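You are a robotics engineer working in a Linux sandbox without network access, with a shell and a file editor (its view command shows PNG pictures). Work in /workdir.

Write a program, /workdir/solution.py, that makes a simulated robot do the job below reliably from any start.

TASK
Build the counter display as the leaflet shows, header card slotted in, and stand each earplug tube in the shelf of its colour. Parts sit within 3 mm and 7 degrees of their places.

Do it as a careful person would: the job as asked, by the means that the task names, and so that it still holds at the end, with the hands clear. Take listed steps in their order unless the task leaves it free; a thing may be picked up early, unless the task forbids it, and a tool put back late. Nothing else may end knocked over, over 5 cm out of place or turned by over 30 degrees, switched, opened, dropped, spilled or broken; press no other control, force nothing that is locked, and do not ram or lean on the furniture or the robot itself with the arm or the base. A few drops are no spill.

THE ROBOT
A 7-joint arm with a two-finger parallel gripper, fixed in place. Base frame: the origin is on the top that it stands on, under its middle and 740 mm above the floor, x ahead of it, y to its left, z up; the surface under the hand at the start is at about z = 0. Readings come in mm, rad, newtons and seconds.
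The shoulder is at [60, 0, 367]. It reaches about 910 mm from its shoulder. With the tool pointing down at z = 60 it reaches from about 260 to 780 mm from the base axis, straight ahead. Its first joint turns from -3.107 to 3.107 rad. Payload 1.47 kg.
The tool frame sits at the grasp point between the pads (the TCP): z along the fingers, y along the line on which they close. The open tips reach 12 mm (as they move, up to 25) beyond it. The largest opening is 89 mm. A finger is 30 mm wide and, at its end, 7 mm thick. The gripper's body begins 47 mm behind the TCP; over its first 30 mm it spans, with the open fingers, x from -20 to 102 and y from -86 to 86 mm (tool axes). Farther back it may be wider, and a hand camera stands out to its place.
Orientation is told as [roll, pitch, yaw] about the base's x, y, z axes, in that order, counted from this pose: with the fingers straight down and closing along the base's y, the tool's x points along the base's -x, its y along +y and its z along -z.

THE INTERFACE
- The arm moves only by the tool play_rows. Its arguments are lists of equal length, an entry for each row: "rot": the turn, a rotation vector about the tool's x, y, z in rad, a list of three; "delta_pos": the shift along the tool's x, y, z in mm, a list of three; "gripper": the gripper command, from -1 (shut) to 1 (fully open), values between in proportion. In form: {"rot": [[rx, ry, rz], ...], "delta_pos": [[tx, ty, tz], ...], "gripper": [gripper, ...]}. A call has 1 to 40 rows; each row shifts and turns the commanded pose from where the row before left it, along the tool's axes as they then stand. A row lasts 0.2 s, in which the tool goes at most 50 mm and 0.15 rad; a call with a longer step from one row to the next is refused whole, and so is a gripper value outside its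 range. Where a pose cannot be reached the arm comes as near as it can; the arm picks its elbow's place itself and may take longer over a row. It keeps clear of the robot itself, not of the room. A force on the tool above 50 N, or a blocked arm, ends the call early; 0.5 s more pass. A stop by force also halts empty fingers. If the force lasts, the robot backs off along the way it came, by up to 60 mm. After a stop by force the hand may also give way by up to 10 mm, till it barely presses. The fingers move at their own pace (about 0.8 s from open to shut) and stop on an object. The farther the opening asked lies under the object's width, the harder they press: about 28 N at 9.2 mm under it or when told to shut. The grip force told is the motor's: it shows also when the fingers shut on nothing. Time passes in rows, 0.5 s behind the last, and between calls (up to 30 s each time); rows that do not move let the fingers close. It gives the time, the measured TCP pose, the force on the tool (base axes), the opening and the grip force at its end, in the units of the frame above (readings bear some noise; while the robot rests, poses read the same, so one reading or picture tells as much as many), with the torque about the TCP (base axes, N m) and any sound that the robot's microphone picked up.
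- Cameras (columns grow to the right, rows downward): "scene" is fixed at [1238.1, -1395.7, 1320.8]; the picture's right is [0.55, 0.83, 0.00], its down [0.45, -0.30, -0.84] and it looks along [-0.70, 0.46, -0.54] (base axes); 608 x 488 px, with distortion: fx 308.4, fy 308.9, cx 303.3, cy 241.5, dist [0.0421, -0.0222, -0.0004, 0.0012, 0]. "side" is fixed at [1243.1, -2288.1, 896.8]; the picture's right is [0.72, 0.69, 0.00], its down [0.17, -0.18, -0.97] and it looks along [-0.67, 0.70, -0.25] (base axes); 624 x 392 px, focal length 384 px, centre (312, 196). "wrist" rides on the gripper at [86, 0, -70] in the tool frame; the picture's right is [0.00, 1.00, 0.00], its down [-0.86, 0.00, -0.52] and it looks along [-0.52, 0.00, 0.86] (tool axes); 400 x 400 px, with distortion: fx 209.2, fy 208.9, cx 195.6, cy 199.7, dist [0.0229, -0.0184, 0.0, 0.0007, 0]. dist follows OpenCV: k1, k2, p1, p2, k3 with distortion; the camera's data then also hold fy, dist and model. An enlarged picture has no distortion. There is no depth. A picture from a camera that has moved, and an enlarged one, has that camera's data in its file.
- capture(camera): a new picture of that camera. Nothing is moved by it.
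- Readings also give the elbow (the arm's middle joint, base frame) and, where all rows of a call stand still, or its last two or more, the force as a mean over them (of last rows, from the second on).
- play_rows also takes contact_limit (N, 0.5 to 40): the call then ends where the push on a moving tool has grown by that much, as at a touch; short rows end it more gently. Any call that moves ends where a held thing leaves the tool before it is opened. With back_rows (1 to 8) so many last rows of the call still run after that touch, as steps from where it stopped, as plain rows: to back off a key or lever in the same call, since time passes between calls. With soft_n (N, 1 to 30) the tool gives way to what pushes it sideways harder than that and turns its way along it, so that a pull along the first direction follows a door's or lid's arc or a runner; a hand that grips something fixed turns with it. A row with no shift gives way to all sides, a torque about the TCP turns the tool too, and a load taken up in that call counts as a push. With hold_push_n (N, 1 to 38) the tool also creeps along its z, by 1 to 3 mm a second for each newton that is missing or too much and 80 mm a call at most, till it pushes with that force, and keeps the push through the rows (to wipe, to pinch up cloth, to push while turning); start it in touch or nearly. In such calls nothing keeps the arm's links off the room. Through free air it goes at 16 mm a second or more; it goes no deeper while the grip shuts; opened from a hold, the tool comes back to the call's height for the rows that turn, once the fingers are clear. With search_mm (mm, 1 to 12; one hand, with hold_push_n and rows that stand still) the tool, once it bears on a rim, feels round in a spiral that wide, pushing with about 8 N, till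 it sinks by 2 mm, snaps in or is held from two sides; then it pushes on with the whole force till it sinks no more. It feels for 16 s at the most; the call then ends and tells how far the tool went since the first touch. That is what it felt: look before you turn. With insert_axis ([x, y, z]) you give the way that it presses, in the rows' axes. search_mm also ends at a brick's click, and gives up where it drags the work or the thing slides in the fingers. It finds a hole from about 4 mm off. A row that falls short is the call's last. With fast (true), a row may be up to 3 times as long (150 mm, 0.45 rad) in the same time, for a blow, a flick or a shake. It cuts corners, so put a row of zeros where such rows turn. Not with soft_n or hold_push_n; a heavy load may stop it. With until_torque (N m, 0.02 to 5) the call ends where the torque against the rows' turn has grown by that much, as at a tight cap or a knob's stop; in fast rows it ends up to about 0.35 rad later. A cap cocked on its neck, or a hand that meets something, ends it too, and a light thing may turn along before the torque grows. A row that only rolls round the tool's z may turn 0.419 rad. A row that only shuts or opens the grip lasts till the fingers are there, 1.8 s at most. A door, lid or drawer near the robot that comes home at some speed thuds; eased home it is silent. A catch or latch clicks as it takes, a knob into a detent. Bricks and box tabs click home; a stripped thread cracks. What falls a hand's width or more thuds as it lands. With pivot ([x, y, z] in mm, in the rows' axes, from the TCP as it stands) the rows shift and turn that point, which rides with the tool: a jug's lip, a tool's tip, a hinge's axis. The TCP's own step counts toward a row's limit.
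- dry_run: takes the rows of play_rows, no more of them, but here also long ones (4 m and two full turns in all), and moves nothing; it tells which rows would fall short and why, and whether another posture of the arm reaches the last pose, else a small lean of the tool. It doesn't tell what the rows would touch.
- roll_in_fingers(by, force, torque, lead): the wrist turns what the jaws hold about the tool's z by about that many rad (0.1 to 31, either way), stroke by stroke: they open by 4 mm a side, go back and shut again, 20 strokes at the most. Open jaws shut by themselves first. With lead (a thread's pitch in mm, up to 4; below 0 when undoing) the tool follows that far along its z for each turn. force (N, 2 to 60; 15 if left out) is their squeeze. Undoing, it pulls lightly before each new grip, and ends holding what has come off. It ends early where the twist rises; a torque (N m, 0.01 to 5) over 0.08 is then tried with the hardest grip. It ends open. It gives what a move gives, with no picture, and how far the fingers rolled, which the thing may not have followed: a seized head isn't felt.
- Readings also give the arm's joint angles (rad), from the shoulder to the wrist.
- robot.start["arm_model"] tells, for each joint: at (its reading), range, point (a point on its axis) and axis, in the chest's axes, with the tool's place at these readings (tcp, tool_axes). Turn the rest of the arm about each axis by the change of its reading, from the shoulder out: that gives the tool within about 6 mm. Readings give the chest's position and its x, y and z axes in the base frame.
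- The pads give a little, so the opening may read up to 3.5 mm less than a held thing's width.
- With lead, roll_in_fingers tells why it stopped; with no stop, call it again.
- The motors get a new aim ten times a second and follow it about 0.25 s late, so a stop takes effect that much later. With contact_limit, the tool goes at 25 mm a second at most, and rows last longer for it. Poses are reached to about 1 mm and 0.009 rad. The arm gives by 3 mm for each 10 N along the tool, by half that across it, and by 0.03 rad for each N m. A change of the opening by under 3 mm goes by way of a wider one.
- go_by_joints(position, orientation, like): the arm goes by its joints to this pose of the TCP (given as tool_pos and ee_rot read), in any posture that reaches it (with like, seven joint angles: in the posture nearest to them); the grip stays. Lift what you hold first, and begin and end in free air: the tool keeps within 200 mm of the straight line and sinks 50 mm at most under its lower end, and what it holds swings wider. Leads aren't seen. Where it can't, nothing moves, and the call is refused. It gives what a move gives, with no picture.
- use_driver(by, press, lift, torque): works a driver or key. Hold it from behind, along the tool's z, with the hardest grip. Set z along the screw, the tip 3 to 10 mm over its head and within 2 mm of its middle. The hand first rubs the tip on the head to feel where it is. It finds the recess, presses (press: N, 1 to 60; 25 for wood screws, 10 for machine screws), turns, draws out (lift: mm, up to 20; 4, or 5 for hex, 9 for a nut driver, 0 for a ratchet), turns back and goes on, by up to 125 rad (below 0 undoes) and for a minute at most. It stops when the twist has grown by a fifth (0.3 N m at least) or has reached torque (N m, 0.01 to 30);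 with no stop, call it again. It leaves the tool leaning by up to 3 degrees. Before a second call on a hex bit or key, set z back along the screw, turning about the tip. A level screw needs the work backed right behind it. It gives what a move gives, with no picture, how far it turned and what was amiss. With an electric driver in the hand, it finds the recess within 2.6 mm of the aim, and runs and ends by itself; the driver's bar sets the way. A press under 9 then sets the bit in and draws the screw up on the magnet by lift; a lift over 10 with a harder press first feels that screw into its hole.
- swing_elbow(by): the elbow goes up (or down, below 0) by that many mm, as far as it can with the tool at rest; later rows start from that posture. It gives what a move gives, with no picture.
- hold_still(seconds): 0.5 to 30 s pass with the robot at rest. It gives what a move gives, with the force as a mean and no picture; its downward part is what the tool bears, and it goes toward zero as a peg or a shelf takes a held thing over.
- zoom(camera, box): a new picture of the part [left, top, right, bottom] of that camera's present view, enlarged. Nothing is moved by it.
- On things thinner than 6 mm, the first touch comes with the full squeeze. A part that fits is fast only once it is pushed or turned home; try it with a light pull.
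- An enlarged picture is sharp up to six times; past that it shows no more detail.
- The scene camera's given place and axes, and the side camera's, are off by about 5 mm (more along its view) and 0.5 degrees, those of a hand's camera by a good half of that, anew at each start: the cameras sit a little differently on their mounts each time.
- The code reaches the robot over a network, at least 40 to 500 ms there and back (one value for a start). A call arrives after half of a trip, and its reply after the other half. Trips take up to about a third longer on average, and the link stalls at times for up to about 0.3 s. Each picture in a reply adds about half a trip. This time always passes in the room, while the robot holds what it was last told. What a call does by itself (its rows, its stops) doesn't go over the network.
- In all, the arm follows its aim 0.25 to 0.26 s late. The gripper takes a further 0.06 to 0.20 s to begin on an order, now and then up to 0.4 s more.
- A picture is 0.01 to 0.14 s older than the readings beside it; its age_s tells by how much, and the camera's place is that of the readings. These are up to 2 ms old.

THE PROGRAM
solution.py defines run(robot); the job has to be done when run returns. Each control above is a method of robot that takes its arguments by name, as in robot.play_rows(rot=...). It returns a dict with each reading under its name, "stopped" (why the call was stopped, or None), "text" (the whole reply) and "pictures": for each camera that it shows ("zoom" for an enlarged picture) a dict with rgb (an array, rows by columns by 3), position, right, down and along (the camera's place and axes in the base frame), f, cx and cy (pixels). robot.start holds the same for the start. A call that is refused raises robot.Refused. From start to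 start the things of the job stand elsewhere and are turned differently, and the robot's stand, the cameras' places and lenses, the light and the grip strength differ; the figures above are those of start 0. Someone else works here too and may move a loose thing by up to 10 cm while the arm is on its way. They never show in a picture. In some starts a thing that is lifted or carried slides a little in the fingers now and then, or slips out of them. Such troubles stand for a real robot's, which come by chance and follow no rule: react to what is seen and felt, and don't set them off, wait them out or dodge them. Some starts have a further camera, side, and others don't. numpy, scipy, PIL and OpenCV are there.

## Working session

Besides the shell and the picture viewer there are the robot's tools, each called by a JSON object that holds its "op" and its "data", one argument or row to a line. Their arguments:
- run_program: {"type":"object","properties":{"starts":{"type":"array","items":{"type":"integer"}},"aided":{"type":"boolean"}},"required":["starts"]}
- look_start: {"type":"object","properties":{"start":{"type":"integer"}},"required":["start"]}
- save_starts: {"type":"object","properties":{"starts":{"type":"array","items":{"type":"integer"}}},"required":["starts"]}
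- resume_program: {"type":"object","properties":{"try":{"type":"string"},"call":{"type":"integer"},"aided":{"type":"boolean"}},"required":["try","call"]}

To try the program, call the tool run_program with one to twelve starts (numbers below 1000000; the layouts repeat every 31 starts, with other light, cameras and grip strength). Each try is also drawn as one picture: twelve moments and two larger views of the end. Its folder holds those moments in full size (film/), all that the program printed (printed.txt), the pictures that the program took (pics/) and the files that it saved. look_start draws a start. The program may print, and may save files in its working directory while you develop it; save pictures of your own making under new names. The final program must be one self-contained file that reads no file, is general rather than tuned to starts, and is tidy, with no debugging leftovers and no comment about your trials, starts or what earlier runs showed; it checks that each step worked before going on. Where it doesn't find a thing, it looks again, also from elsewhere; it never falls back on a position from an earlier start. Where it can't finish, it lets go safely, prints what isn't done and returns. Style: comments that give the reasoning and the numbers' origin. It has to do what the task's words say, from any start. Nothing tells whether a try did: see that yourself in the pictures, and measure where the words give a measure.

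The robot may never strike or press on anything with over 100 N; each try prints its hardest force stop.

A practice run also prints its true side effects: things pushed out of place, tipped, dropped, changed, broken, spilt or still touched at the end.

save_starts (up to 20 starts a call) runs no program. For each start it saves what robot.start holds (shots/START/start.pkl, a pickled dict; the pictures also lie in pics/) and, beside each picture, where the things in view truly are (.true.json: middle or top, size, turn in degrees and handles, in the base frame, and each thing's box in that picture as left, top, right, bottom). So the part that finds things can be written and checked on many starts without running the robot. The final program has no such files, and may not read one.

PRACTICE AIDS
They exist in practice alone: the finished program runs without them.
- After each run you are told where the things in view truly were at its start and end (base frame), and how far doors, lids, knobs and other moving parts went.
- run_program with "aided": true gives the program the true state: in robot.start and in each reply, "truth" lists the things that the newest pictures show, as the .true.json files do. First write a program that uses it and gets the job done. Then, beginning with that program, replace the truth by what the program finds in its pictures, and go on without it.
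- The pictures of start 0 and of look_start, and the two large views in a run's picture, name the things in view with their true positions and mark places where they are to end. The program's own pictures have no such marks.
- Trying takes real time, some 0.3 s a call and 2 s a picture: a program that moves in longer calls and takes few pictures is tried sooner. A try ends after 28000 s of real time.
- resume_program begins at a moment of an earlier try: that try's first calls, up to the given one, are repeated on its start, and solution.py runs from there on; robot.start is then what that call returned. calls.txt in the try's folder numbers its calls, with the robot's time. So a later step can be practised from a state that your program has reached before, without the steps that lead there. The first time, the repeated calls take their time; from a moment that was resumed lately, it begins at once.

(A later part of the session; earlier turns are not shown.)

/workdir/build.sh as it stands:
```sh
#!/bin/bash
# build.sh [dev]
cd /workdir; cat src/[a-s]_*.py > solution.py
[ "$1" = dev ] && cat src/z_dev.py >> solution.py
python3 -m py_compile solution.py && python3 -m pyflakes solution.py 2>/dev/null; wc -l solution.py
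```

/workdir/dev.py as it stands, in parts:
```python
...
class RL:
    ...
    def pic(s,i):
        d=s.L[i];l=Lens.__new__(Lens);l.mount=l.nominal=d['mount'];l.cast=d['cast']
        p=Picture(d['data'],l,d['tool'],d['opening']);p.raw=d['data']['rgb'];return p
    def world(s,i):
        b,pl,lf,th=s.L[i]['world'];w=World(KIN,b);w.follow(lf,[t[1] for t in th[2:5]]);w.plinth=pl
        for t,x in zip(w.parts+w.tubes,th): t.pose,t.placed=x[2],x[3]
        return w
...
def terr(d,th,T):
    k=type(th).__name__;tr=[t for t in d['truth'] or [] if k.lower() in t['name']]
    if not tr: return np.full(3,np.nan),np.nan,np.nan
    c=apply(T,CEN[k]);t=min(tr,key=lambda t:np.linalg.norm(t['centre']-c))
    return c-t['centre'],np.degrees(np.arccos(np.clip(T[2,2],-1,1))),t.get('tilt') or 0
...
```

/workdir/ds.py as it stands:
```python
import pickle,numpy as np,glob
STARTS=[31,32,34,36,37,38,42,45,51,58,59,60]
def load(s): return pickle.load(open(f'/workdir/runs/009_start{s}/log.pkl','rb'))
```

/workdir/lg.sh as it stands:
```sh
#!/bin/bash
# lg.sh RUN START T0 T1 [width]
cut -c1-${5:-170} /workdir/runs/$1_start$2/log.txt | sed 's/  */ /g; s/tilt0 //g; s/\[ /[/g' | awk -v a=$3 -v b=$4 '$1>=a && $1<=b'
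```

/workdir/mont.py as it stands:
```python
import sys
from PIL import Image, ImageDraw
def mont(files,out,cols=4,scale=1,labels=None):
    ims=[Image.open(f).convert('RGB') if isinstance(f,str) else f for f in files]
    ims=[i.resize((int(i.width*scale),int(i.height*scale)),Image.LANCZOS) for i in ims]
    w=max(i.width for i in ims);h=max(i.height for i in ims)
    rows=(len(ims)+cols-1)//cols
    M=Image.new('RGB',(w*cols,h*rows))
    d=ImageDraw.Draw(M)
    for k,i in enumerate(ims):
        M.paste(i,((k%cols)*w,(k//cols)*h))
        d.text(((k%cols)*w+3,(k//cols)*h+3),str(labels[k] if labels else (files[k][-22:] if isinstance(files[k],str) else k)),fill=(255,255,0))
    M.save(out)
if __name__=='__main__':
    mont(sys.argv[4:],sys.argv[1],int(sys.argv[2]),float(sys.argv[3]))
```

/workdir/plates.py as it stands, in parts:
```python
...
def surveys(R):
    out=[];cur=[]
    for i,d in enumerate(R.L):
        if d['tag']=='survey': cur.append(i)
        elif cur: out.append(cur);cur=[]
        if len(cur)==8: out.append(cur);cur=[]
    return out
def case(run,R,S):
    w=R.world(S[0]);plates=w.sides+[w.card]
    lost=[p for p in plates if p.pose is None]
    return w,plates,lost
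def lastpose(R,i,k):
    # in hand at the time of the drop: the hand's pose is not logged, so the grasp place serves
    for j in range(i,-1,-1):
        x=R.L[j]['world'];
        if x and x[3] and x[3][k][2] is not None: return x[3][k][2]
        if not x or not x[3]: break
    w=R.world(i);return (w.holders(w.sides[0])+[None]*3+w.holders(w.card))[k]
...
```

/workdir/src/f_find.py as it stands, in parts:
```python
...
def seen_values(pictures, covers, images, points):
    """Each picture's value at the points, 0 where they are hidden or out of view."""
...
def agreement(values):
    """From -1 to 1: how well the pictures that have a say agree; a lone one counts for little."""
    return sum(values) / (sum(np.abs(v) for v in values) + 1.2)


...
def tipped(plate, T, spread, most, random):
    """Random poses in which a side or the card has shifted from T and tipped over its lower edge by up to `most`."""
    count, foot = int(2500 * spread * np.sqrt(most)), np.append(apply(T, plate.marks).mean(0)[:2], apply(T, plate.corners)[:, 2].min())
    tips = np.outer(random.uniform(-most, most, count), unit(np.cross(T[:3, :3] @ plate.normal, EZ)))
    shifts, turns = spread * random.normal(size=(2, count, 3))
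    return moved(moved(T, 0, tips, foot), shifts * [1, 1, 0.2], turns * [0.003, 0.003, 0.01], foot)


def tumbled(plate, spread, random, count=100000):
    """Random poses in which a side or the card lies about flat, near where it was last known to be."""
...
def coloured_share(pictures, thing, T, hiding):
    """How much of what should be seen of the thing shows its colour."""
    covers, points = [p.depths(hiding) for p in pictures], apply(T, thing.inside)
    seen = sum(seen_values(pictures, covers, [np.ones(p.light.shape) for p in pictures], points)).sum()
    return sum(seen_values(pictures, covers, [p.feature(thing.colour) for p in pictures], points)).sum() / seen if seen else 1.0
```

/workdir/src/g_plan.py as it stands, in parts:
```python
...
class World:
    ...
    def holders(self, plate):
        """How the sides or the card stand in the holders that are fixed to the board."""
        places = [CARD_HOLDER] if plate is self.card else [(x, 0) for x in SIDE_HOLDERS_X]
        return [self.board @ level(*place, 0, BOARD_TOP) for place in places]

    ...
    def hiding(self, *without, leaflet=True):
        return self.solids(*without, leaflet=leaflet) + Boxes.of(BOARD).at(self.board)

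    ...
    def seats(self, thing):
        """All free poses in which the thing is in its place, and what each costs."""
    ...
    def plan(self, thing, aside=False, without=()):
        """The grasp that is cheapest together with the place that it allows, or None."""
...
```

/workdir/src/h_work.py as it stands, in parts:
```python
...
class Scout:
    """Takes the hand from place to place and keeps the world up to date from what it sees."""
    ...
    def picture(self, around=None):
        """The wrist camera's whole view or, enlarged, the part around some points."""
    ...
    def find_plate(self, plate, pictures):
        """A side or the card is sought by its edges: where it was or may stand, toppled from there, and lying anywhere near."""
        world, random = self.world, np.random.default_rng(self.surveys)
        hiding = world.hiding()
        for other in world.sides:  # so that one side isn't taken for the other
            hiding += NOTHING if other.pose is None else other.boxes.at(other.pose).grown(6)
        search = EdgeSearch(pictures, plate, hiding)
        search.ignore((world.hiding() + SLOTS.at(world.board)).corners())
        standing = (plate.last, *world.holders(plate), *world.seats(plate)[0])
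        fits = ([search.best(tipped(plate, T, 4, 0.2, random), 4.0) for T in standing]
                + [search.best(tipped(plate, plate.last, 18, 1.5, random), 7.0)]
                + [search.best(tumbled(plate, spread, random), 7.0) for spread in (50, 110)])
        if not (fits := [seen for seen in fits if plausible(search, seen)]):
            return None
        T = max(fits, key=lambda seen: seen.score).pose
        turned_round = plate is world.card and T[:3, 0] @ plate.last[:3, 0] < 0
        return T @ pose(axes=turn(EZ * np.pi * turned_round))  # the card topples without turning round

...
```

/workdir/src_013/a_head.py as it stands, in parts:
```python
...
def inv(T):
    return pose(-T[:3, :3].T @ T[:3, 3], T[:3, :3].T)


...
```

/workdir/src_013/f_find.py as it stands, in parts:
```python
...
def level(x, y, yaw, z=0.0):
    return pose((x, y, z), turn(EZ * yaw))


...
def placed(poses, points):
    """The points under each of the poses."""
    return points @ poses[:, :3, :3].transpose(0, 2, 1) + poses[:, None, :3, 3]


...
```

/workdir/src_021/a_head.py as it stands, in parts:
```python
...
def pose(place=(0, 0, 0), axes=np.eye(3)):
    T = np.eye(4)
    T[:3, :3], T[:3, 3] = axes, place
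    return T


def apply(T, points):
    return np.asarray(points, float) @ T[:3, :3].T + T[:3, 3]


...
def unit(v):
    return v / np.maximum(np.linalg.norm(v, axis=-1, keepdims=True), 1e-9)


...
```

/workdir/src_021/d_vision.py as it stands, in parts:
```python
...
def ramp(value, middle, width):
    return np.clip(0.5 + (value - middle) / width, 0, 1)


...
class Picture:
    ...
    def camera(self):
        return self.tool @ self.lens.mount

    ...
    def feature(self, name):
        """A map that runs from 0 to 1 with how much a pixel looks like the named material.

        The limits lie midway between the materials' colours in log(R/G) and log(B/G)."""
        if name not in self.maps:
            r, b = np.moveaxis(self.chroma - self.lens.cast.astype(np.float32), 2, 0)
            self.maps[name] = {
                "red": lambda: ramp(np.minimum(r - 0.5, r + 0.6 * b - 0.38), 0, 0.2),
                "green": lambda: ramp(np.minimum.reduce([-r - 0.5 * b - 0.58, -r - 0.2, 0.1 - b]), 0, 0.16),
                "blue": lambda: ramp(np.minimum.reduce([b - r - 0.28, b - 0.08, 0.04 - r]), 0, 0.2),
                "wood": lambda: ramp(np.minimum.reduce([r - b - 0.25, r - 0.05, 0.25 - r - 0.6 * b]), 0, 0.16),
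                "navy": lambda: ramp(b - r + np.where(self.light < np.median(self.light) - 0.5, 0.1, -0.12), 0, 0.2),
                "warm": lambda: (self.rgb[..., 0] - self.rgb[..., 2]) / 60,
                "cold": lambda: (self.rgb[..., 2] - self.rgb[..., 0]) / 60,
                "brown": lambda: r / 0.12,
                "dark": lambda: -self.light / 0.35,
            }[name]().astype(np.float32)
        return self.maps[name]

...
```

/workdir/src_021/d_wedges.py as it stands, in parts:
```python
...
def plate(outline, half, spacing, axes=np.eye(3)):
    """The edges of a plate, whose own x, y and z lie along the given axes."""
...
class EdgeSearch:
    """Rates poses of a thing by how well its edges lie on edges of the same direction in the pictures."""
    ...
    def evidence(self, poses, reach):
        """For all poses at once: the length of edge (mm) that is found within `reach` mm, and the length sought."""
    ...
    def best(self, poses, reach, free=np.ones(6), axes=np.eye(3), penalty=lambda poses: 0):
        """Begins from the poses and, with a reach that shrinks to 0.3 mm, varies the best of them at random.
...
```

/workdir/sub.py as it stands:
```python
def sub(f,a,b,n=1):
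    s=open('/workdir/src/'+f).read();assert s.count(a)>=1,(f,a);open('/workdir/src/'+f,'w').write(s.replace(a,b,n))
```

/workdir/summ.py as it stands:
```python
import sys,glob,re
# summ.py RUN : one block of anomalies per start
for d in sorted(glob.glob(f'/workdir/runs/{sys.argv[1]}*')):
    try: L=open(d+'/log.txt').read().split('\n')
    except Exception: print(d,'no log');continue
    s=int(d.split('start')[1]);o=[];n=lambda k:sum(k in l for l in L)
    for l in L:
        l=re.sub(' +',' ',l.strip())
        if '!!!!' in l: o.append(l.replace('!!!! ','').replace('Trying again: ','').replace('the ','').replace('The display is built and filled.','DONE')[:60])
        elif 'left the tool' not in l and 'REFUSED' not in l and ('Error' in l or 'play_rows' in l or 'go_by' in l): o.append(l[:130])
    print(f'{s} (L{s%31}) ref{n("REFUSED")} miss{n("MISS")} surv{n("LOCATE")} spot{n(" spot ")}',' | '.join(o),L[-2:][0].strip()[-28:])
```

```bash
cd /workdir && cat > t.py <<'E'
from sub import sub
sub('d_vision.py','''                "navy": lambda: ramp(b - r + np.where(self.light < np.median(self.light) - 0.5, 0.1, -0.12), 0, 0.2),
''','''                "navy": lambda: ramp(np.minimum(b - r, b) - 0.05, 0, 0.1),
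''')
sub('f_find.py','''    """How much of what should be seen of the thing shows its colour."""
''','''    """How much of what should be seen of the thing shows its colour; a plate that is seen edgeways shows none."""
    pictures = [p for p in pictures if abs(unit(apply(inv(T), p.camera[:3, 3])) @ thing.normal) > 0.2] or pictures
''')
sub('f_find.py','''    pictures = [p for p in pictures if abs(unit(apply(inv(T), p.camera[:3, 3])) @ thing.normal) > 0.2] or pictures
''','''    if isinstance(thing, (Side, Card)):
        pictures = [p for p in pictures if abs(unit(apply(inv(T), p.camera[:3, 3])) @ thing.normal) > 0.2] or pictures
''')
sub('h_work.py','''        standing = (plate.last, *world.holders(plate), *world.seats(plate)[0])
        fits = ([search.best(tipped(plate, T, 4, 0.2, random), 4.0) for T in standing]
                + [search.best(tipped(plate, plate.last, 18, 1.5, random), 7.0)]
                + [search.best(tumbled(plate, spread, random), 7.0) for spread in (50, 110)])
''','''        votes = [2 * picture.feature(plate.colour) - 1 for picture in pictures]

        def off_colour(poses):
            return -300 * agreement(seen_values(pictures, search.covers, votes, placed(poses, plate.inside[::3]))).mean(1)

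        standing = (plate.last, *world.holders(plate), *world.seats(plate)[0])
        fits = ([search.best(tipped(plate, T, 4, 0.2, random), 4.0) for T in standing]
                + [search.best(tipped(plate, plate.last, spread, 1.5, random), 7.0, penalty=off_colour) for spread in (18, 40)]
                + [search.best(tumbled(plate, spread, random), 7.0, penalty=off_colour) for spread in (50, 110)])
''')
E
python3 t.py; cat > t.py <<'E'
from dev import *
from plates import surveys
R=RL('022_start145')
for S in [S for S in surveys(R) if S[0]>=64][:4]:
    w=R.world(64);c=w.card;c.pose=None;c.last=w.board@level(-9,60,0,27)
    P=[R.pic(i) for i in S];s=Scout.__new__(Scout);s.world=w;s.surveys=1
    tr=dict(truth=[t for i in S for t in R.L[i]['truth'] or []])
    t0=time.time();c.pose=s.find_plate(c,P)
    print(S[0],f'{time.time()-t0:.0f}s',None if c.pose is None else terr(tr,c,c.pose),flush=True)
    if c.pose is not None:
        f=EdgeSearch(P,c,w.hiding(c)).evidence(c.pose[None],.3);print(f.share,coloured_share(P,c,c.pose,w.hiding(c)))
        g=w.plan(c);print(g and (g.cost,g.hold.width,(inv(w.board)@g.frame@g.approach)[:3,3]))
E
python3 t.py & python3 plates.py 018 2>&1 | sed 's/np.float64//g; s/array//g' | sed -E 's/([0-9]\.[0-9]{1})[0-9]+/\1/g' | cut -c1-120 > v/pl.txt; wait; cat v/pl.txt
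```

```text
64 17s (array([-1.17,  0.15,  3.82]), np.float64(28.331935759451202), 30)
[0.27] 0.9711867785844647
(np.float64(1.5797481944829603), 3, array([-112.96,   66.1 ,   89.22]))
72 17s (array([ 1.05, -1.59, -0.63]), np.float64(30.017838211397695), 30)
[0.26] 0.9629994579869458
(np.float64(1.7062974346201176), 3, array([-108.79,   65.17,   85.82]))
87 17s (array([ 0.19, -1.37,  1.54]), np.float64(29.790722563676376), 30)
[0.27] 0.9766702237336532
(np.float64(1.6015604942141006), 3, array([-110.5 ,   65.05,   87.01]))
99 17s (array([-0.2 , -0.6 ,  2.65]), np.float64(28.431122610501465), 30)
[0.27] 0.976305271551861
(np.float64(1.5794439974025476), 3, array([-111.48,   66.15,   88.34]))
018_start62   still wood side False 0.1 9.6 (([ 9.0,  0.1, -0.0]), (0.0), 8)
018_start62   still header card True 0.2 1.4 (([ 0.1,  0.1, -0.0]), (0.0), 0)
018_start62 21 wood side 32s (([0.5, 0.4, 2.0]), (71.6), 73)
018_start62 21 wood side 32s (([ 0.7,  0.5, -0.3]), (7.4), 8)
018_start64   still wood side True 0.2 0.9 (([ 0.5,  0.7, -0.0]), (0.0), 0)
018_start64   still header card True 0.3 1.8 (([ 0.0,  0.5, -0.0]), (0.0), 0)
018_start64 15 wood side 32s (([-0.3, -0.0,  1.3]), (85.0), 86)
018_start64 57 header card 17s (([-0.4,  0.0,  0.5]), (88.1), 88)
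018_start65   still wood side True 0.2 0.7 (([-0.0,  0.2,  0.0]), (0.0), 0)
018_start65   still header card True 0.2 0.9 (([0.1, 0.2, 0.0]), (0.0), 0)
018_start65 27 wood side 31s (([-0.1,  0.2, -0.0]), (0.9), 0)
018_start65 133 header card 17s (([-0.5, -0.8, -0.7]), (96.2), 96)
018_start70   still header card True 0.3 1.7 (([-0.0,  0.5, -0.  ]), (0.0), 0)
018_start70 30 wood side 31s (([ 0.2,  0.1, -0.3]), (0.1), 0)
018_start70 76 header card 15s (([ 0.4,  0.4 , -1.0]), (87.2), 90)
018_start71   still wood side False 0.2 0.4 (([0.0, 0.1, 0.0]), (0.0), 0)
018_start71   still header card True 0.3 1.0 (([0.1, 0.1, 0.0]), (0.0), 0)
018_start71 18 wood side 32s (([-0.1, -0.7, -0.9 ]), (0.9), 0)
018_start71 18 wood side 30s (([0.9, 0.2, 1.3]), (0.4), 0)
018_start71 82 header card 15s (([-0.3,  1.3, -0.8 ]), (115.9), 116)
018_start72   still wood side False 0.1 10.1 (([ 6.6, -6.2,  0.0]), (0.0), 8)
018_start72   still header card True 0.3 1.2 (([0.1, 0.5, 0.0]), (0.0), 0)
018_start72 21 wood side 30s (([ 0.4, -1.5,  0.9]), (97.2), 97)
018_start72 21 wood side 31s (([ 0.9, -0.3, -1.1]), (8.5), 8)
018_start72 112 header card 16s (([ 1.3,  0.2, -1.9 ]), (91.7), 90)
018_start75   still wood side False 0.1 8.6 (([ 9.1,  0.3, -0.0]), (0.0), 8)
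018_start75   still header card True 0.2 1.7 (([ 0.3,  0.2, -0.0]), (0.0), 0)
018_start75 18 wood side 30s (([ 0.4, -0.2,  2.1]), (40.1), 37)
018_start75 18 wood side 28s (([ 0.9 , -0.2, -0.1]), (9.9), 8)
018_start75 95 header card 13s (([-1.5,  1.3, -0.7]), (89.9), 90)
018_start77   still wood side False 0.1 8.9 (([8.8 , 1.0, 0.0]), (0.0), 8)
018_start77   still header card True 0.2 1.2 (([-0.1,  0.0,  0.0]), (0.0), 0)
018_start77 15 wood side 30s (([ 0.2, -0.0,  1.4]), (44.1), 46)
018_start77 15 wood side 29s (([0.9, 0.1, 0.4]), (7.9), 8)
018_start77   still wood side True 0.3 1.1 (([ 0.7,  0.6, -0.9]), (79.2), 80)
018_start77 45 header card 15s None
```

```bash
cd /workdir && ./lg.sh 018 77 0 700 150 | grep -i "card" | head -24; cat > t.py <<'E'
from dev import *
from plates import *
R=RL('018_start77');S=[S for S in surveys(R) if S[0]==45][0]
w,plates,lost=case('',R,S);c=w.card;c.last=lastpose(R,45,5)
P=[R.pic(i) for i in S];s=Scout.__new__(Scout);s.world=w;s.surveys=1
tr=dict(truth=[t for i in S for t in R.L[i]['truth'] or []])
op=plausible
def plausible(search,seen):
    r=op(search,seen);print(r,f'{seen.share:.2f} {seen.score:.0f}',coloured_share(P,c,seen.pose,search.hiding),terr(tr,c,seen.pose));return r
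Scout.find_plate.__globals__['plausible']=plausible
s.find_plate(c,P)
E
python3 t.py | sed 's/np.float64//g; s/array//g' | sed -E 's/([0-9]\.[0-9]{2})[0-9]+/\1/g'
```

```text
 356 PICK header card [-210. 112. 11.] yaw0 tool [-192.4 112. 94.8] tilt46v yaw-0 cost 11.5 open 16 aside call 198
 381 PUT header card spot [-170. 112. 106.] tilt90 yaw0 tool [-253.8 112. 123.5] tilt44v yaw-0 
 436 plausible header card True #52 0.29/1762 367 col 0.77 [-169.1 110.7 106.5] tilt90 yaw88
 436 plausible header card False #52 0.13/1603 84 col 0.39 [-224.9 111.9 9.3] tilt4 yaw-3
 436 plausible header card False #52 0.09/1184 14 col 0.03 [1.2 42.2 85. ] tilt2 yaw0
 436 plausible header card True #52 0.29/1777 365 col 0.78 [-169.3 110.4 107.1] tilt90v yaw94
 436 plausible header card False #52 0.14/2616 161 col 0.35 [-266. 111.7 30.6] tilt12 yaw177
 436 plausible header card False #52 0.25/1935 324 col 0.00 [2. 16.7 26.2] tilt89v yaw-2
 464 plausible header card True #55 0.36/1083 301 col 0.93 [-169.9 112.4 105.9] tilt90 yaw-76
 464 close header card #55 0.36/1083 [-169.9 112.4 105.9] tilt90 yaw-76 [err [-0.1 -0.1 -0. ] tilt 90/90]
False 0.11 77 0.35 (([ -9.41,  -2.32, -43.35]), (2.75), 90)
False 0.12 73 0.46 (([-15.67,  -2.42, -54.18]), (3.50), 90)
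False 0.11 38 0.03 (([205.86, -82.58,  27.2 ]), (2.12), 90)
False 0.13 115 0.43 (([-24.48,   3.29, -43.33]), (4.81), 90)
False 0.14 147 0.43 (([-23.56,   3.5 , -43.48]), (6.25), 90)
False 0.12 60 0.76 (([  6.89,  -3.44, -17.87]), (82.60), 90)
False 0.14 69 0.95 (([-218.9 ,   74.34,  -57.58]), (94.80), 90)
```

```bash
cd /workdir && ./build.sh dev
```

```text
2071 solution.py
```

{"op": "run_program", "data": {
  "starts": [155,157,158,159,160,163,164,165,166,169],
  "aided": true
}}

```text
start 155: the program ran to its end; ended at 750 s after 486 calls; force stops 0; side effects: none; picture: runs/023_start155/film.png
truly, at the start (base frame, mm): stepped side middle [220.0, 230.0, 76.0], turned 0.0 degrees; stepped side middle [300.0, 230.0, 76.0], turned 0.0 degrees; display shelf middle [695.0, 260.0, 19.0], turned 0.0 degrees; earplug tube middle [828.0, 170.0, 27.0], turned -165.0 degrees; earplug tube middle [270.0, 212.0, 38.0], turned -124.0 degrees; display shelf middle [647.0, 367.0, 19.0], turned 178.0 degrees; earplug tube middle [185.0, 163.0, 38.0], turned -79.0 degrees; earplug tube middle [710.0, 62.0, 27.0], turned -3.0 degrees; earplug tube middle [601.0, 120.0, 38.0], turned 50.0 degrees; display shelf middle [695.0, 190.0, 19.0], turned 0.0 degrees; earplug tube middle [791.0, 54.0, 27.0], turned -124.0 degrees; earplug tube middle [387.0, 61.0, 9.0], turned 178.0 degrees; earplug tube middle [837.0, 58.0, 27.0], turned 129.0 degrees; header card middle [260.0, 342.0, 51.0], turned 0.0 degrees
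truly, at the end (base frame, mm): stepped side middle [395.0, 229.0, 81.0], turned 0.0 degrees; stepped side middle [545.0, 230.0, 81.0], turned 0.0 degrees; display shelf middle [471.0, 183.0, 47.0], turned 0.0 degrees; earplug tube middle [512.0, 183.0, 70.0], turned -83.0 degrees; earplug tube middle [431.0, 182.0, 70.0], turned 43.0 degrees; earplug tube middle [471.0, 182.0, 70.0], turned 32.0 degrees; display shelf middle [470.0, 221.0, 72.0], turned 0.0 degrees; earplug tube middle [430.0, 220.0, 95.0], turned -171.0 degrees; earplug tube middle [470.0, 220.0, 95.0], turned -52.0 degrees; earplug tube middle [511.0, 220.0, 95.0], turned -69.0 degrees; display shelf middle [470.0, 259.0, 97.0], turned 0.0 degrees; earplug tube middle [471.0, 258.0, 120.0], turned -66.0 degrees; earplug tube middle [511.0, 259.0, 120.0], turned -64.0 degrees; earplug tube middle [431.0, 258.0, 120.0], turned -133.0 degrees; header card middle [469.0, 287.0, 134.0], turned 0.0 degrees; display plinth middle [470.0, 230.0, 19.0], turned 0.0 degrees
The display is built and filled.

start 157: the program ran to its end; ended at 816 s after 483 calls; force stops 0; side effects: none; picture: runs/023_start157/film.png
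truly, at the start (base frame, mm): stepped side middle [247.0, 148.0, 76.0], turned -45.0 degrees; stepped side middle [304.0, 92.0, 76.0], turned -45.0 degrees; display shelf middle [605.0, -166.0, 19.0], turned -45.0 degrees; earplug tube middle [542.0, -367.0, 27.0], turned -71.0 degrees; earplug tube middle [308.0, 211.0, 38.0], turned -41.0 degrees; display shelf middle [683.0, -119.0, 19.0], turned 141.0 degrees; earplug tube middle [438.0, 112.0, 38.0], turned -91.0 degrees; earplug tube middle [567.0, -54.0, 38.0], turned 37.0 degrees; earplug tube middle [494.0, -386.0, 27.0], turned 60.0 degrees; display shelf middle [555.0, -216.0, 19.0], turned -45.0 degrees; earplug tube middle [475.0, -338.0, 27.0], turned -173.0 degrees; earplug tube middle [605.0, -391.0, 27.0], turned -9.0 degrees; header card middle [355.0, 199.0, 51.0], turned -45.0 degrees; display leaflet middle [635.0, 156.0, 133.0], turned -44.0 degrees; display plinth middle [424.0, -28.0, 19.0], turned -45.0 degrees; display board middle [424.0, -28.0, 12.0], turned -45.0 degrees
truly, at the end (base frame, mm): stepped side middle [371.0, 24.0, 81.0], turned -45.0 degrees; stepped side middle [477.0, -82.0, 81.0], turned -45.0 degrees; display shelf middle [392.0, -62.0, 47.0], turned -45.0 degrees; earplug tube middle [392.0, -63.0, 70.0], turned -97.0 degrees; earplug tube middle [362.0, -34.0, 70.0], turned 102.0 degrees; earplug tube middle [420.0, -91.0, 70.0], turned 136.0 degrees; display shelf middle [418.0, -35.0, 72.0], turned 135.0 degrees; earplug tube middle [389.0, -7.0, 95.0], turned -145.0 degrees; earplug tube middle [445.0, -64.0, 95.0], turned 40.0 degrees; earplug tube middle [417.0, -35.0, 95.0], turned -60.0 degrees; display shelf middle [445.0, -8.0, 97.0], turned -45.0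 degrees; earplug tube middle [444.0, -8.0, 120.0], turned -163.0 degrees; earplug tube middle [416.0, 20.0, 120.0], turned -175.0 degrees; earplug tube middle [472.0, -37.0, 120.0], turned 118.0 degrees; header card middle [463.0, 12.0, 134.0], turned -45.0 degrees; display plinth middle [424.0, -28.0, 19.0], turned -45.0 degrees
The display is built and filled.

start 158: the program ran to its end; ended at 1052 s after 655 calls; force stops 0; side effects: none; picture: runs/023_start158/film.png
truly, at the start (base frame, mm): stepped side middle [220.0, 180.0, 76.0], turned 0.0 degrees; stepped side middle [300.0, 180.0, 76.0], turned 0.0 degrees; display shelf middle [854.0, 116.0, 13.0], turned -110.0 degrees; earplug tube middle [435.0, 12.0, 9.0], turned 7.0 degrees; earplug tube middle [269.0, 255.0, 38.0], turned 153.0 degrees; earplug tube middle [180.0, 109.0, 38.0], turned 56.0 degrees; display shelf middle [698.0, 243.0, 19.0], turned -23.0 degrees; earplug tube middle [258.0, 136.0, 38.0], turned 144.0 degrees; earplug tube middle [783.0, 350.0, 9.0], turned 5.0 degrees; earplug tube middle [380.0, 305.0, 38.0], turned -172.0 degrees; display shelf middle [695.0, 140.0, 19.0], turned 0.0 degrees; earplug tube middle [778.0, 43.0, 38.0], turned -115.0 degrees; earplug tube middle [276.0, 70.0, 38.0], turned 25.0 degrees; earplug tube middle [432.0, 286.0, 38.0], turned 83.0 degrees; header card middle [260.0, 292.0, 51.0], turned 0.0 degrees; display plinth middle [470.0, 180.0, 19.0], turned 0.0 degrees
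truly, at the end (base frame, mm): stepped side middle [395.0, 179.0, 81.0], turned 0.0 degrees; stepped side middle [545.0, 179.0, 81.0], turned 0.0 degrees; display shelf middle [471.0, 132.0, 47.0], turned -180.0 degrees; earplug tube middle [511.0, 132.0, 70.0], turned -131.0 degrees; earplug tube middle [431.0, 132.0, 70.0], turned 153.0 degrees; earplug tube middle [471.0, 131.0, 70.0], turned -35.0 degrees; display shelf middle [471.0, 170.0, 72.0], turned 0.0 degrees; earplug tube middle [511.0, 170.0, 95.0], turned -142.0 degrees; earplug tube middle [431.0, 170.0, 95.0], turned 19.0 degrees; earplug tube middle [472.0, 170.0, 95.0], turned -145.0 degrees; display shelf middle [470.0, 208.0, 97.0], turned 0.0 degrees; earplug tube middle [430.0, 208.0, 120.0], turned -89.0 degrees; earplug tube middle [470.0, 208.0, 120.0], turned -27.0 degrees; earplug tube middle [510.0, 208.0, 120.0], turned -93.0 degrees; header card middle [470.0, 236.0, 134.0], turned 0.0 degrees; display plinth middle [470.0, 179.0, 19.0], turned 0.0 degrees
The display is built and filled.

start 159: the program ran to its end; ended at 1139 s after 630 calls; force stops 0; side effects: none; picture: runs/023_start159/film.png
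truly, at the start (base frame, mm): stepped side middle [247.0, 148.0, 76.0], turned -45.0 degrees; stepped side middle [304.0, 92.0, 76.0], turned -45.0 degrees; display shelf middle [605.0, -166.0, 19.0], turned -45.0 degrees; earplug tube middle [544.0, -364.0, 27.0], turned 77.0 degrees; earplug tube middle [279.0, -120.0, 27.0], turned 159.0 degrees; earplug tube middle [312.0, 37.0, 38.0], turned 57.0 degrees; display shelf middle [654.0, -117.0, 19.0], turned -45.0 degrees; earplug tube middle [726.0, -253.0, 9.0], turned -132.0 degrees; earplug tube middle [467.0, -349.0, 27.0], turned 27.0 degrees; display shelf middle [555.0, -216.0, 19.0], turned -45.0 degrees; earplug tube middle [600.0, -394.0, 27.0], turned -66.0 degrees; earplug tube middle [374.0, 115.0, 38.0], turned 47.0 degrees; earplug tube middle [572.0, -292.0, 38.0], turned -106.0 degrees; header card middle [355.0, 199.0, 51.0], turned -45.0 degrees; display plinth middle [424.0, -28.0, 19.0], turned -45.0 degrees; display leaflet middle [618.0, 155.0, 133.0], turned -44.0 degrees
truly, at the end (base frame, mm): stepped side middle [371.0, 24.0, 81.0], turned -45.0 degrees; stepped side middle [477.0, -83.0, 81.0], turned -45.0 degrees; display shelf middle [391.0, -63.0, 47.0], turned 135.0 degrees; earplug tube middle [419.0, -92.0, 70.0], turned -118.0 degrees; earplug tube middle [363.0, -35.0, 70.0], turned -45.0 degrees; earplug tube middle [391.0, -63.0, 70.0], turned 126.0 degrees; display shelf middle [418.0, -36.0, 72.0], turned -45.0 degrees; earplug tube middle [446.0, -65.0, 95.0], turned 120.0 degrees; earplug tube middle [418.0, -36.0, 95.0], turned 49.0 degrees; earplug tube middle [390.0, -8.0, 95.0], turned 172.0 degrees; display shelf middle [445.0, -8.0, 97.0], turned -45.0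 degrees; earplug tube middle [445.0, -9.0, 120.0], turned 144.0 degrees; earplug tube middle [416.0, 19.0, 120.0], turned -179.0 degrees; earplug tube middle [472.0, -37.0, 120.0], turned -146.0 degrees; header card middle [464.0, 10.0, 134.0], turned -45.0 degrees; display plinth middle [424.0, -29.0, 19.0], turned -45.0 degrees
The display is built and filled.

start 160: the program ran to its end; ended at 1082 s after 576 calls; force stops 0; side effects: none; picture: runs/023_start160/film.png
truly, at the start (base frame, mm): stepped side middle [247.0, 148.0, 76.0], turned -45.0 degrees; stepped side middle [304.0, 92.0, 76.0], turned -45.0 degrees; display shelf middle [605.0, -166.0, 19.0], turned -45.0 degrees; earplug tube middle [619.0, -40.0, 38.0], turned 8.0 degrees; earplug tube middle [288.0, 39.0, 38.0], turned -145.0 degrees; display shelf middle [691.0, -258.0, 14.0], turned -135.0 degrees; earplug tube middle [275.0, -105.0, 27.0], turned -168.0 degrees; earplug tube middle [514.0, -342.0, 27.0], turned 105.0 degrees; earplug tube middle [325.0, 59.0, 38.0], turned -162.0 degrees; display shelf middle [555.0, -216.0, 19.0], turned -45.0 degrees; earplug tube middle [624.0, -388.0, 27.0], turned 50.0 degrees; earplug tube middle [373.0, 120.0, 38.0], turned -66.0 degrees; earplug tube middle [668.0, -134.0, 38.0], turned 18.0 degrees; header card middle [355.0, 199.0, 51.0], turned -45.0 degrees; display plinth middle [424.0, -28.0, 19.0], turned -45.0 degrees; display board middle [424.0, -28.0, 12.0], turned -45.0 degrees
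truly, at the end (base frame, mm): stepped side middle [371.0, 24.0, 81.0], turned -45.0 degrees; stepped side middle [477.0, -82.0, 81.0], turned -45.0 degrees; display shelf middle [391.0, -62.0, 47.0], turned -45.0 degrees; earplug tube middle [419.0, -90.0, 70.0], turned 132.0 degrees; earplug tube middle [362.0, -34.0, 70.0], turned -45.0 degrees; earplug tube middle [391.0, -63.0, 70.0], turned 172.0 degrees; display shelf middle [418.0, -35.0, 72.0], turned 135.0 degrees; earplug tube middle [418.0, -36.0, 95.0], turned -5.0 degrees; earplug tube middle [389.0, -7.0, 95.0], turned -59.0 degrees; earplug tube middle [446.0, -64.0, 95.0], turned -108.0 degrees; display shelf middle [445.0, -8.0, 97.0], turned -45.0 degrees; earplug tube middle [445.0, -9.0, 120.0], turned 146.0 degrees; earplug tube middle [416.0, 19.0, 120.0], turned 48.0 degrees; earplug tube middle [473.0, -37.0, 120.0], turned -144.0 degrees; header card middle [464.0, 11.0, 134.0], turned -45.0 degrees; display plinth middle [424.0, -28.0, 19.0], turned -45.0 degrees
The display is built and filled.

start 163: the program ran to its end; ended at 1117 s after 584 calls; force stops 0; side effects: none; picture: runs/023_start163/film.png
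truly, at the start (base frame, mm): stepped side middle [247.0, 148.0, 76.0], turned -45.0 degrees; stepped side middle [304.0, 92.0, 76.0], turned -45.0 degrees; display shelf middle [605.0, -166.0, 19.0], turned -45.0 degrees; earplug tube middle [576.0, -20.0, 38.0], turned 144.0 degrees; earplug tube middle [366.0, 108.0, 38.0], turned -43.0 degrees; display shelf middle [712.0, -104.0, 17.0], turned 48.0 degrees; earplug tube middle [336.0, 53.0, 38.0], turned -157.0 degrees; earplug tube middle [707.0, -242.0, 27.0], turned 48.0 degrees; earplug tube middle [298.0, -70.0, 38.0], turned -79.0 degrees; display shelf middle [555.0, -216.0, 19.0], turned -45.0 degrees; earplug tube middle [460.0, -339.0, 27.0], turned -83.0 degrees; earplug tube middle [467.0, 106.0, 38.0], turned -63.0 degrees; earplug tube middle [511.0, -353.0, 27.0], turned -158.0 degrees; header card middle [355.0, 199.0, 51.0], turned -45.0 degrees; display plinth middle [424.0, -28.0, 19.0], turned -45.0 degrees; display board middle [424.0, -28.0, 12.0], turned -45.0 degrees
truly, at the end (base frame, mm): stepped side middle [371.0, 24.0, 81.0], turned -45.0 degrees; stepped side middle [477.0, -82.0, 81.0], turned -45.0 degrees; display shelf middle [392.0, -61.0, 47.0], turned -45.0 degrees; earplug tube middle [421.0, -88.0, 70.0], turned 116.0 degrees; earplug tube middle [365.0, -32.0, 70.0], turned -12.0 degrees; earplug tube middle [392.0, -61.0, 70.0], turned -94.0 degrees; display shelf middle [418.0, -35.0, 72.0], turned 135.0 degrees; earplug tube middle [390.0, -7.0, 95.0], turned 86.0 degrees; earplug tube middle [418.0, -36.0, 95.0], turned -105.0 degrees; earplug tube middle [446.0, -63.0, 95.0], turned -48.0 degrees; display shelf middle [445.0, -8.0, 97.0], turned -45.0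 degrees; earplug tube middle [472.0, -36.0, 120.0], turned 48.0 degrees; earplug tube middle [416.0, 20.0, 120.0], turned 66.0 degrees; earplug tube middle [444.0, -8.0, 120.0], turned 141.0 degrees; header card middle [464.0, 11.0, 134.0], turned -45.0 degrees; display plinth middle [424.0, -29.0, 19.0], turned -45.0 degrees
The display is built and filled.

start 164: the program ran to its end; ended at 908 s after 524 calls; force stops 0; side effects: none; picture: runs/023_start164/film.png
truly, at the start (base frame, mm): stepped side middle [70.0, 280.0, 76.0], turned 0.0 degrees; stepped side middle [150.0, 280.0, 76.0], turned 0.0 degrees; display shelf middle [717.0, 172.0, 8.0], turned 114.0 degrees; earplug tube middle [494.0, 319.0, 38.0], turned 38.0 degrees; earplug tube middle [298.0, 395.0, 38.0], turned -65.0 degrees; display shelf middle [644.0, 373.0, 19.0], turned 36.0 degrees; earplug tube middle [516.0, 282.0, 38.0], turned 14.0 degrees; earplug tube middle [640.0, 145.0, 38.0], turned -44.0 degrees; display shelf middle [545.0, 240.0, 19.0], turned 0.0 degrees; earplug tube middle [555.0, 81.0, 27.0], turned 137.0 degrees; earplug tube middle [601.0, 70.0, 27.0], turned -149.0 degrees; header card middle [110.0, 392.0, 51.0], turned 0.0 degrees; display plinth middle [320.0, 280.0, 19.0], turned 0.0 degrees; display board middle [320.0, 280.0, 12.0], turned 0.0 degrees; display leaflet middle [279.0, 536.0, 133.0], turned -1.0 degrees
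truly, at the end (base frame, mm): stepped side middle [245.0, 279.0, 81.0], turned 0.0 degrees; stepped side middle [395.0, 280.0, 81.0], turned 0.0 degrees; display shelf middle [320.0, 233.0, 47.0], turned 0.0 degrees; earplug tube middle [280.0, 232.0, 70.0], turned 55.0 degrees; earplug tube middle [320.0, 232.0, 70.0], turned 80.0 degrees; earplug tube middle [360.0, 233.0, 70.0], turned 64.0 degrees; display shelf middle [321.0, 271.0, 72.0], turned 0.0 degrees; earplug tube middle [360.0, 270.0, 95.0], turned -10.0 degrees; earplug tube middle [281.0, 270.0, 95.0], turned -170.0 degrees; earplug tube middle [321.0, 270.0, 95.0], turned -10.0 degrees; display shelf middle [320.0, 309.0, 97.0], turned 0.0 degrees; earplug tube middle [321.0, 309.0, 120.0], turned -71.0 degrees; earplug tube middle [279.0, 308.0, 120.0], turned 118.0 degrees; earplug tube middle [360.0, 308.0, 120.0], turned -171.0 degrees; header card middle [320.0, 336.0, 134.0], turned 0.0 degrees; display plinth middle [320.0, 280.0, 19.0], turned 0.0 degrees
The display is built and filled.

start 165: the program ran to its end; ended at 925 s after 555 calls; force stops 0; side effects: none; picture: runs/023_start165/film.png
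truly, at the start (base frame, mm): stepped side middle [247.0, 148.0, 76.0], turned -45.0 degrees; stepped side middle [304.0, 92.0, 76.0], turned -45.0 degrees; display shelf middle [605.0, -166.0, 19.0], turned -45.0 degrees; earplug tube middle [503.0, -323.0, 27.0], turned -175.0 degrees; earplug tube middle [221.0, -116.0, 27.0], turned 154.0 degrees; display shelf middle [747.0, -151.0, 18.0], turned 98.0 degrees; earplug tube middle [255.0, 108.0, 38.0], turned -41.0 degrees; earplug tube middle [613.0, -5.0, 27.0], turned 79.0 degrees; earplug tube middle [439.0, -199.0, 38.0], turned 5.0 degrees; display shelf middle [555.0, -216.0, 19.0], turned -45.0 degrees; earplug tube middle [289.0, -69.0, 38.0], turned -69.0 degrees; earplug tube middle [260.0, -91.0, 27.0], turned -11.0 degrees; earplug tube middle [645.0, -352.0, 27.0], turned 174.0 degrees; header card middle [355.0, 199.0, 51.0], turned -45.0 degrees
truly, at the end (base frame, mm): stepped side middle [371.0, 25.0, 81.0], turned -45.0 degrees; stepped side middle [478.0, -81.0, 81.0], turned -45.0 degrees; display shelf middle [392.0, -61.0, 47.0], turned -45.0 degrees; earplug tube middle [363.0, -34.0, 70.0], turned -176.0 degrees; earplug tube middle [391.0, -61.0, 70.0], turned -4.0 degrees; earplug tube middle [419.0, -90.0, 70.0], turned 58.0 degrees; display shelf middle [418.0, -34.0, 72.0], turned 135.0 degrees; earplug tube middle [447.0, -63.0, 95.0], turned -83.0 degrees; earplug tube middle [418.0, -35.0, 95.0], turned 67.0 degrees; earplug tube middle [390.0, -7.0, 95.0], turned -3.0 degrees; display shelf middle [446.0, -7.0, 97.0], turned -45.0 degrees; earplug tube middle [474.0, -36.0, 120.0], turned -111.0 degrees; earplug tube middle [445.0, -8.0, 120.0], turned -174.0 degrees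; earplug tube middle [417.0, 20.0, 120.0], turned 101.0 degrees; header card middle [464.0, 12.0, 134.0], turned -45.0 degrees; display plinth middle [425.0, -28.0, 19.0], turned -45.0 degrees
The display is built and filled.

start 166: the program ran to its end; ended at 1844 s after 1087 calls; force stops 0; side effects: none; picture: runs/023_start166/film.png
truly, at the start (base frame, mm): stepped side middle [280.0, 130.0, 76.0], turned -90.0 degrees; stepped side middle [280.0, 50.0, 76.0], turned -90.0 degrees; display shelf middle [304.0, -365.0, 19.0], turned 96.0 degrees; earplug tube middle [301.0, 197.0, 38.0], turned 15.0 degrees; display shelf middle [380.0, -345.0, 19.0], turned -90.0 degrees; earplug tube middle [313.0, 105.0, 38.0], turned -100.0 degrees; earplug tube middle [446.0, -17.0, 18.0], turned -153.0 degrees; header card middle [392.0, 90.0, 51.0], turned -90.0 degrees; display leaflet middle [555.0, -87.0, 133.0], turned -92.0 degrees; display plinth middle [280.0, -120.0, 19.0], turned -90.0 degrees; display board middle [280.0, -120.0, 12.0], turned -90.0 degrees
truly, at the end (base frame, mm): stepped side middle [280.0, -45.0, 81.0], turned -90.0 degrees; stepped side middle [281.0, -195.0, 81.0], turned -90.0 degrees; display shelf middle [234.0, -119.0, 47.0], turned 90.0 degrees; earplug tube middle [234.0, -118.0, 70.0], turned 63.0 degrees; earplug tube middle [233.0, -159.0, 70.0], turned -90.0 degrees; earplug tube middle [233.0, -78.0, 70.0], turned 101.0 degrees; display shelf middle [273.0, -119.0, 72.0], turned 90.0 degrees; earplug tube middle [273.0, -118.0, 95.0], turned -154.0 degrees; earplug tube middle [273.0, -78.0, 95.0], turned 119.0 degrees; earplug tube middle [274.0, -159.0, 95.0], turned -120.0 degrees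; display shelf middle [310.0, -120.0, 97.0], turned -90.0 degrees; earplug tube middle [310.0, -161.0, 120.0], turned 178.0 degrees; earplug tube middle [310.0, -120.0, 120.0], turned -111.0 degrees; earplug tube middle [309.0, -80.0, 120.0], turned -56.0 degrees; header card middle [337.0, -119.0, 134.0], turned -90.0 degrees; display plinth middle [280.0, -120.0, 19.0], turned -90.0 degrees
The display is built and filled.

start 169: the program ran to its end; ended at 914 s after 608 calls; force stops 0; side effects: none; picture: runs/023_start169/film.png
truly, at the start (base frame, mm): stepped side middle [304.0, 92.0, 76.0], turned -45.0 degrees; display shelf middle [605.0, -166.0, 19.0], turned -45.0 degrees; earplug tube middle [576.0, -211.0, 38.0], turned -146.0 degrees; earplug tube middle [386.0, 103.0, 38.0], turned -50.0 degrees; earplug tube middle [463.0, 167.0, 22.0], turned 141.0 degrees; display shelf middle [671.0, -138.0, 19.0], turned -49.0 degrees; earplug tube middle [616.0, -374.0, 27.0], turned 98.0 degrees; display shelf middle [517.0, -374.0, 8.0], turned 133.0 degrees; earplug tube middle [677.0, -300.0, 9.0], turned -145.0 degrees; earplug tube middle [570.0, -358.0, 38.0], turned 178.0 degrees; header card middle [355.0, 199.0, 51.0], turned -45.0 degrees; display plinth middle [424.0, -28.0, 19.0], turned -45.0 degrees; display board middle [424.0, -28.0, 12.0], turned -45.0 degrees; display leaflet middle [615.0, 162.0, 133.0], turned -45.0 degrees
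truly, at the end (base frame, mm): stepped side middle [371.0, 24.0, 81.0], turned -45.0 degrees; stepped side middle [477.0, -82.0, 81.0], turned -45.0 degrees; display shelf middle [392.0, -63.0, 47.0], turned 135.0 degrees; earplug tube middle [421.0, -92.0, 70.0], turned -142.0 degrees; earplug tube middle [392.0, -64.0, 70.0], turned 90.0 degrees; earplug tube middle [364.0, -35.0, 70.0], turned 132.0 degrees; display shelf middle [419.0, -36.0, 72.0], turned 135.0 degrees; earplug tube middle [447.0, -65.0, 95.0], turned 95.0 degrees; earplug tube middle [390.0, -8.0, 95.0], turned 108.0 degrees; earplug tube middle [418.0, -36.0, 95.0], turned -140.0 degrees; display shelf middle [445.0, -9.0, 97.0], turned 135.0 degrees; earplug tube middle [474.0, -37.0, 120.0], turned 49.0 degrees; earplug tube middle [417.0, 19.0, 120.0], turned 25.0 degrees; earplug tube middle [446.0, -9.0, 120.0], turned -150.0 degrees; header card middle [464.0, 11.0, 134.0], turned -45.0 degrees; display plinth middle [424.0, -29.0, 19.0], turned -45.0 degrees
The display is built and filled.
```

```bash
cd /workdir; cp -r src src_023; python3 summ.py 023 | cut -c1-520
```

```text
155 (L0) ref0 miss0 surv1 spot1 749 DONE 49 cpu 157 calls 486 pics 87
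157 (L2) ref1 miss0 surv1 spot0 816 DONE 16 cpu 183 calls 482 pics 84
158 (L3) ref2 miss0 surv3 spot9 750 a move by joints was refused: it found no way there; not | 753 a move by joints was refused: it found no way there; not | 1052 DONE 2 cpu 258 calls 653 pics 122
159 (L4) ref2 miss0 surv3 spot2 945 it slipped out of fingers. | 1138 DONE 8 cpu 216 calls 628 pics 112
160 (L5) ref2 miss0 surv2 spot3 1082 DONE 2 cpu 282 calls 574 pics 102
163 (L8) ref3 miss0 surv2 spot1 1065 a move by joints was refused: it found no way there; no | 1116 DONE 6 cpu 239 calls 581 pics 102
164 (L9) ref0 miss0 surv2 spot0 210 fingers did not get hold of red shelf. | 907 DONE 07 cpu 228 calls 524 pics 94
165 (L10) ref2 miss0 surv2 spot0 615 it slipped out of fingers. | 924 DONE 4 cpu 229 calls 553 pics 100
166 (L11) ref14 miss1 surv9 spot5 198 it slipped out of fingers. | 508 it slipped out of fingers. | 1030 it slipped out of fingers. | 1108 a move by joints was refused: it found no way there; no | 1181 it slipped out of fingers. | 1844 DONE  cpu 312 calls 1073 pics 198
169 (L14) ref1 miss2 surv2 spot1 914 DONE 4 cpu 177 calls 607 pics 107
```

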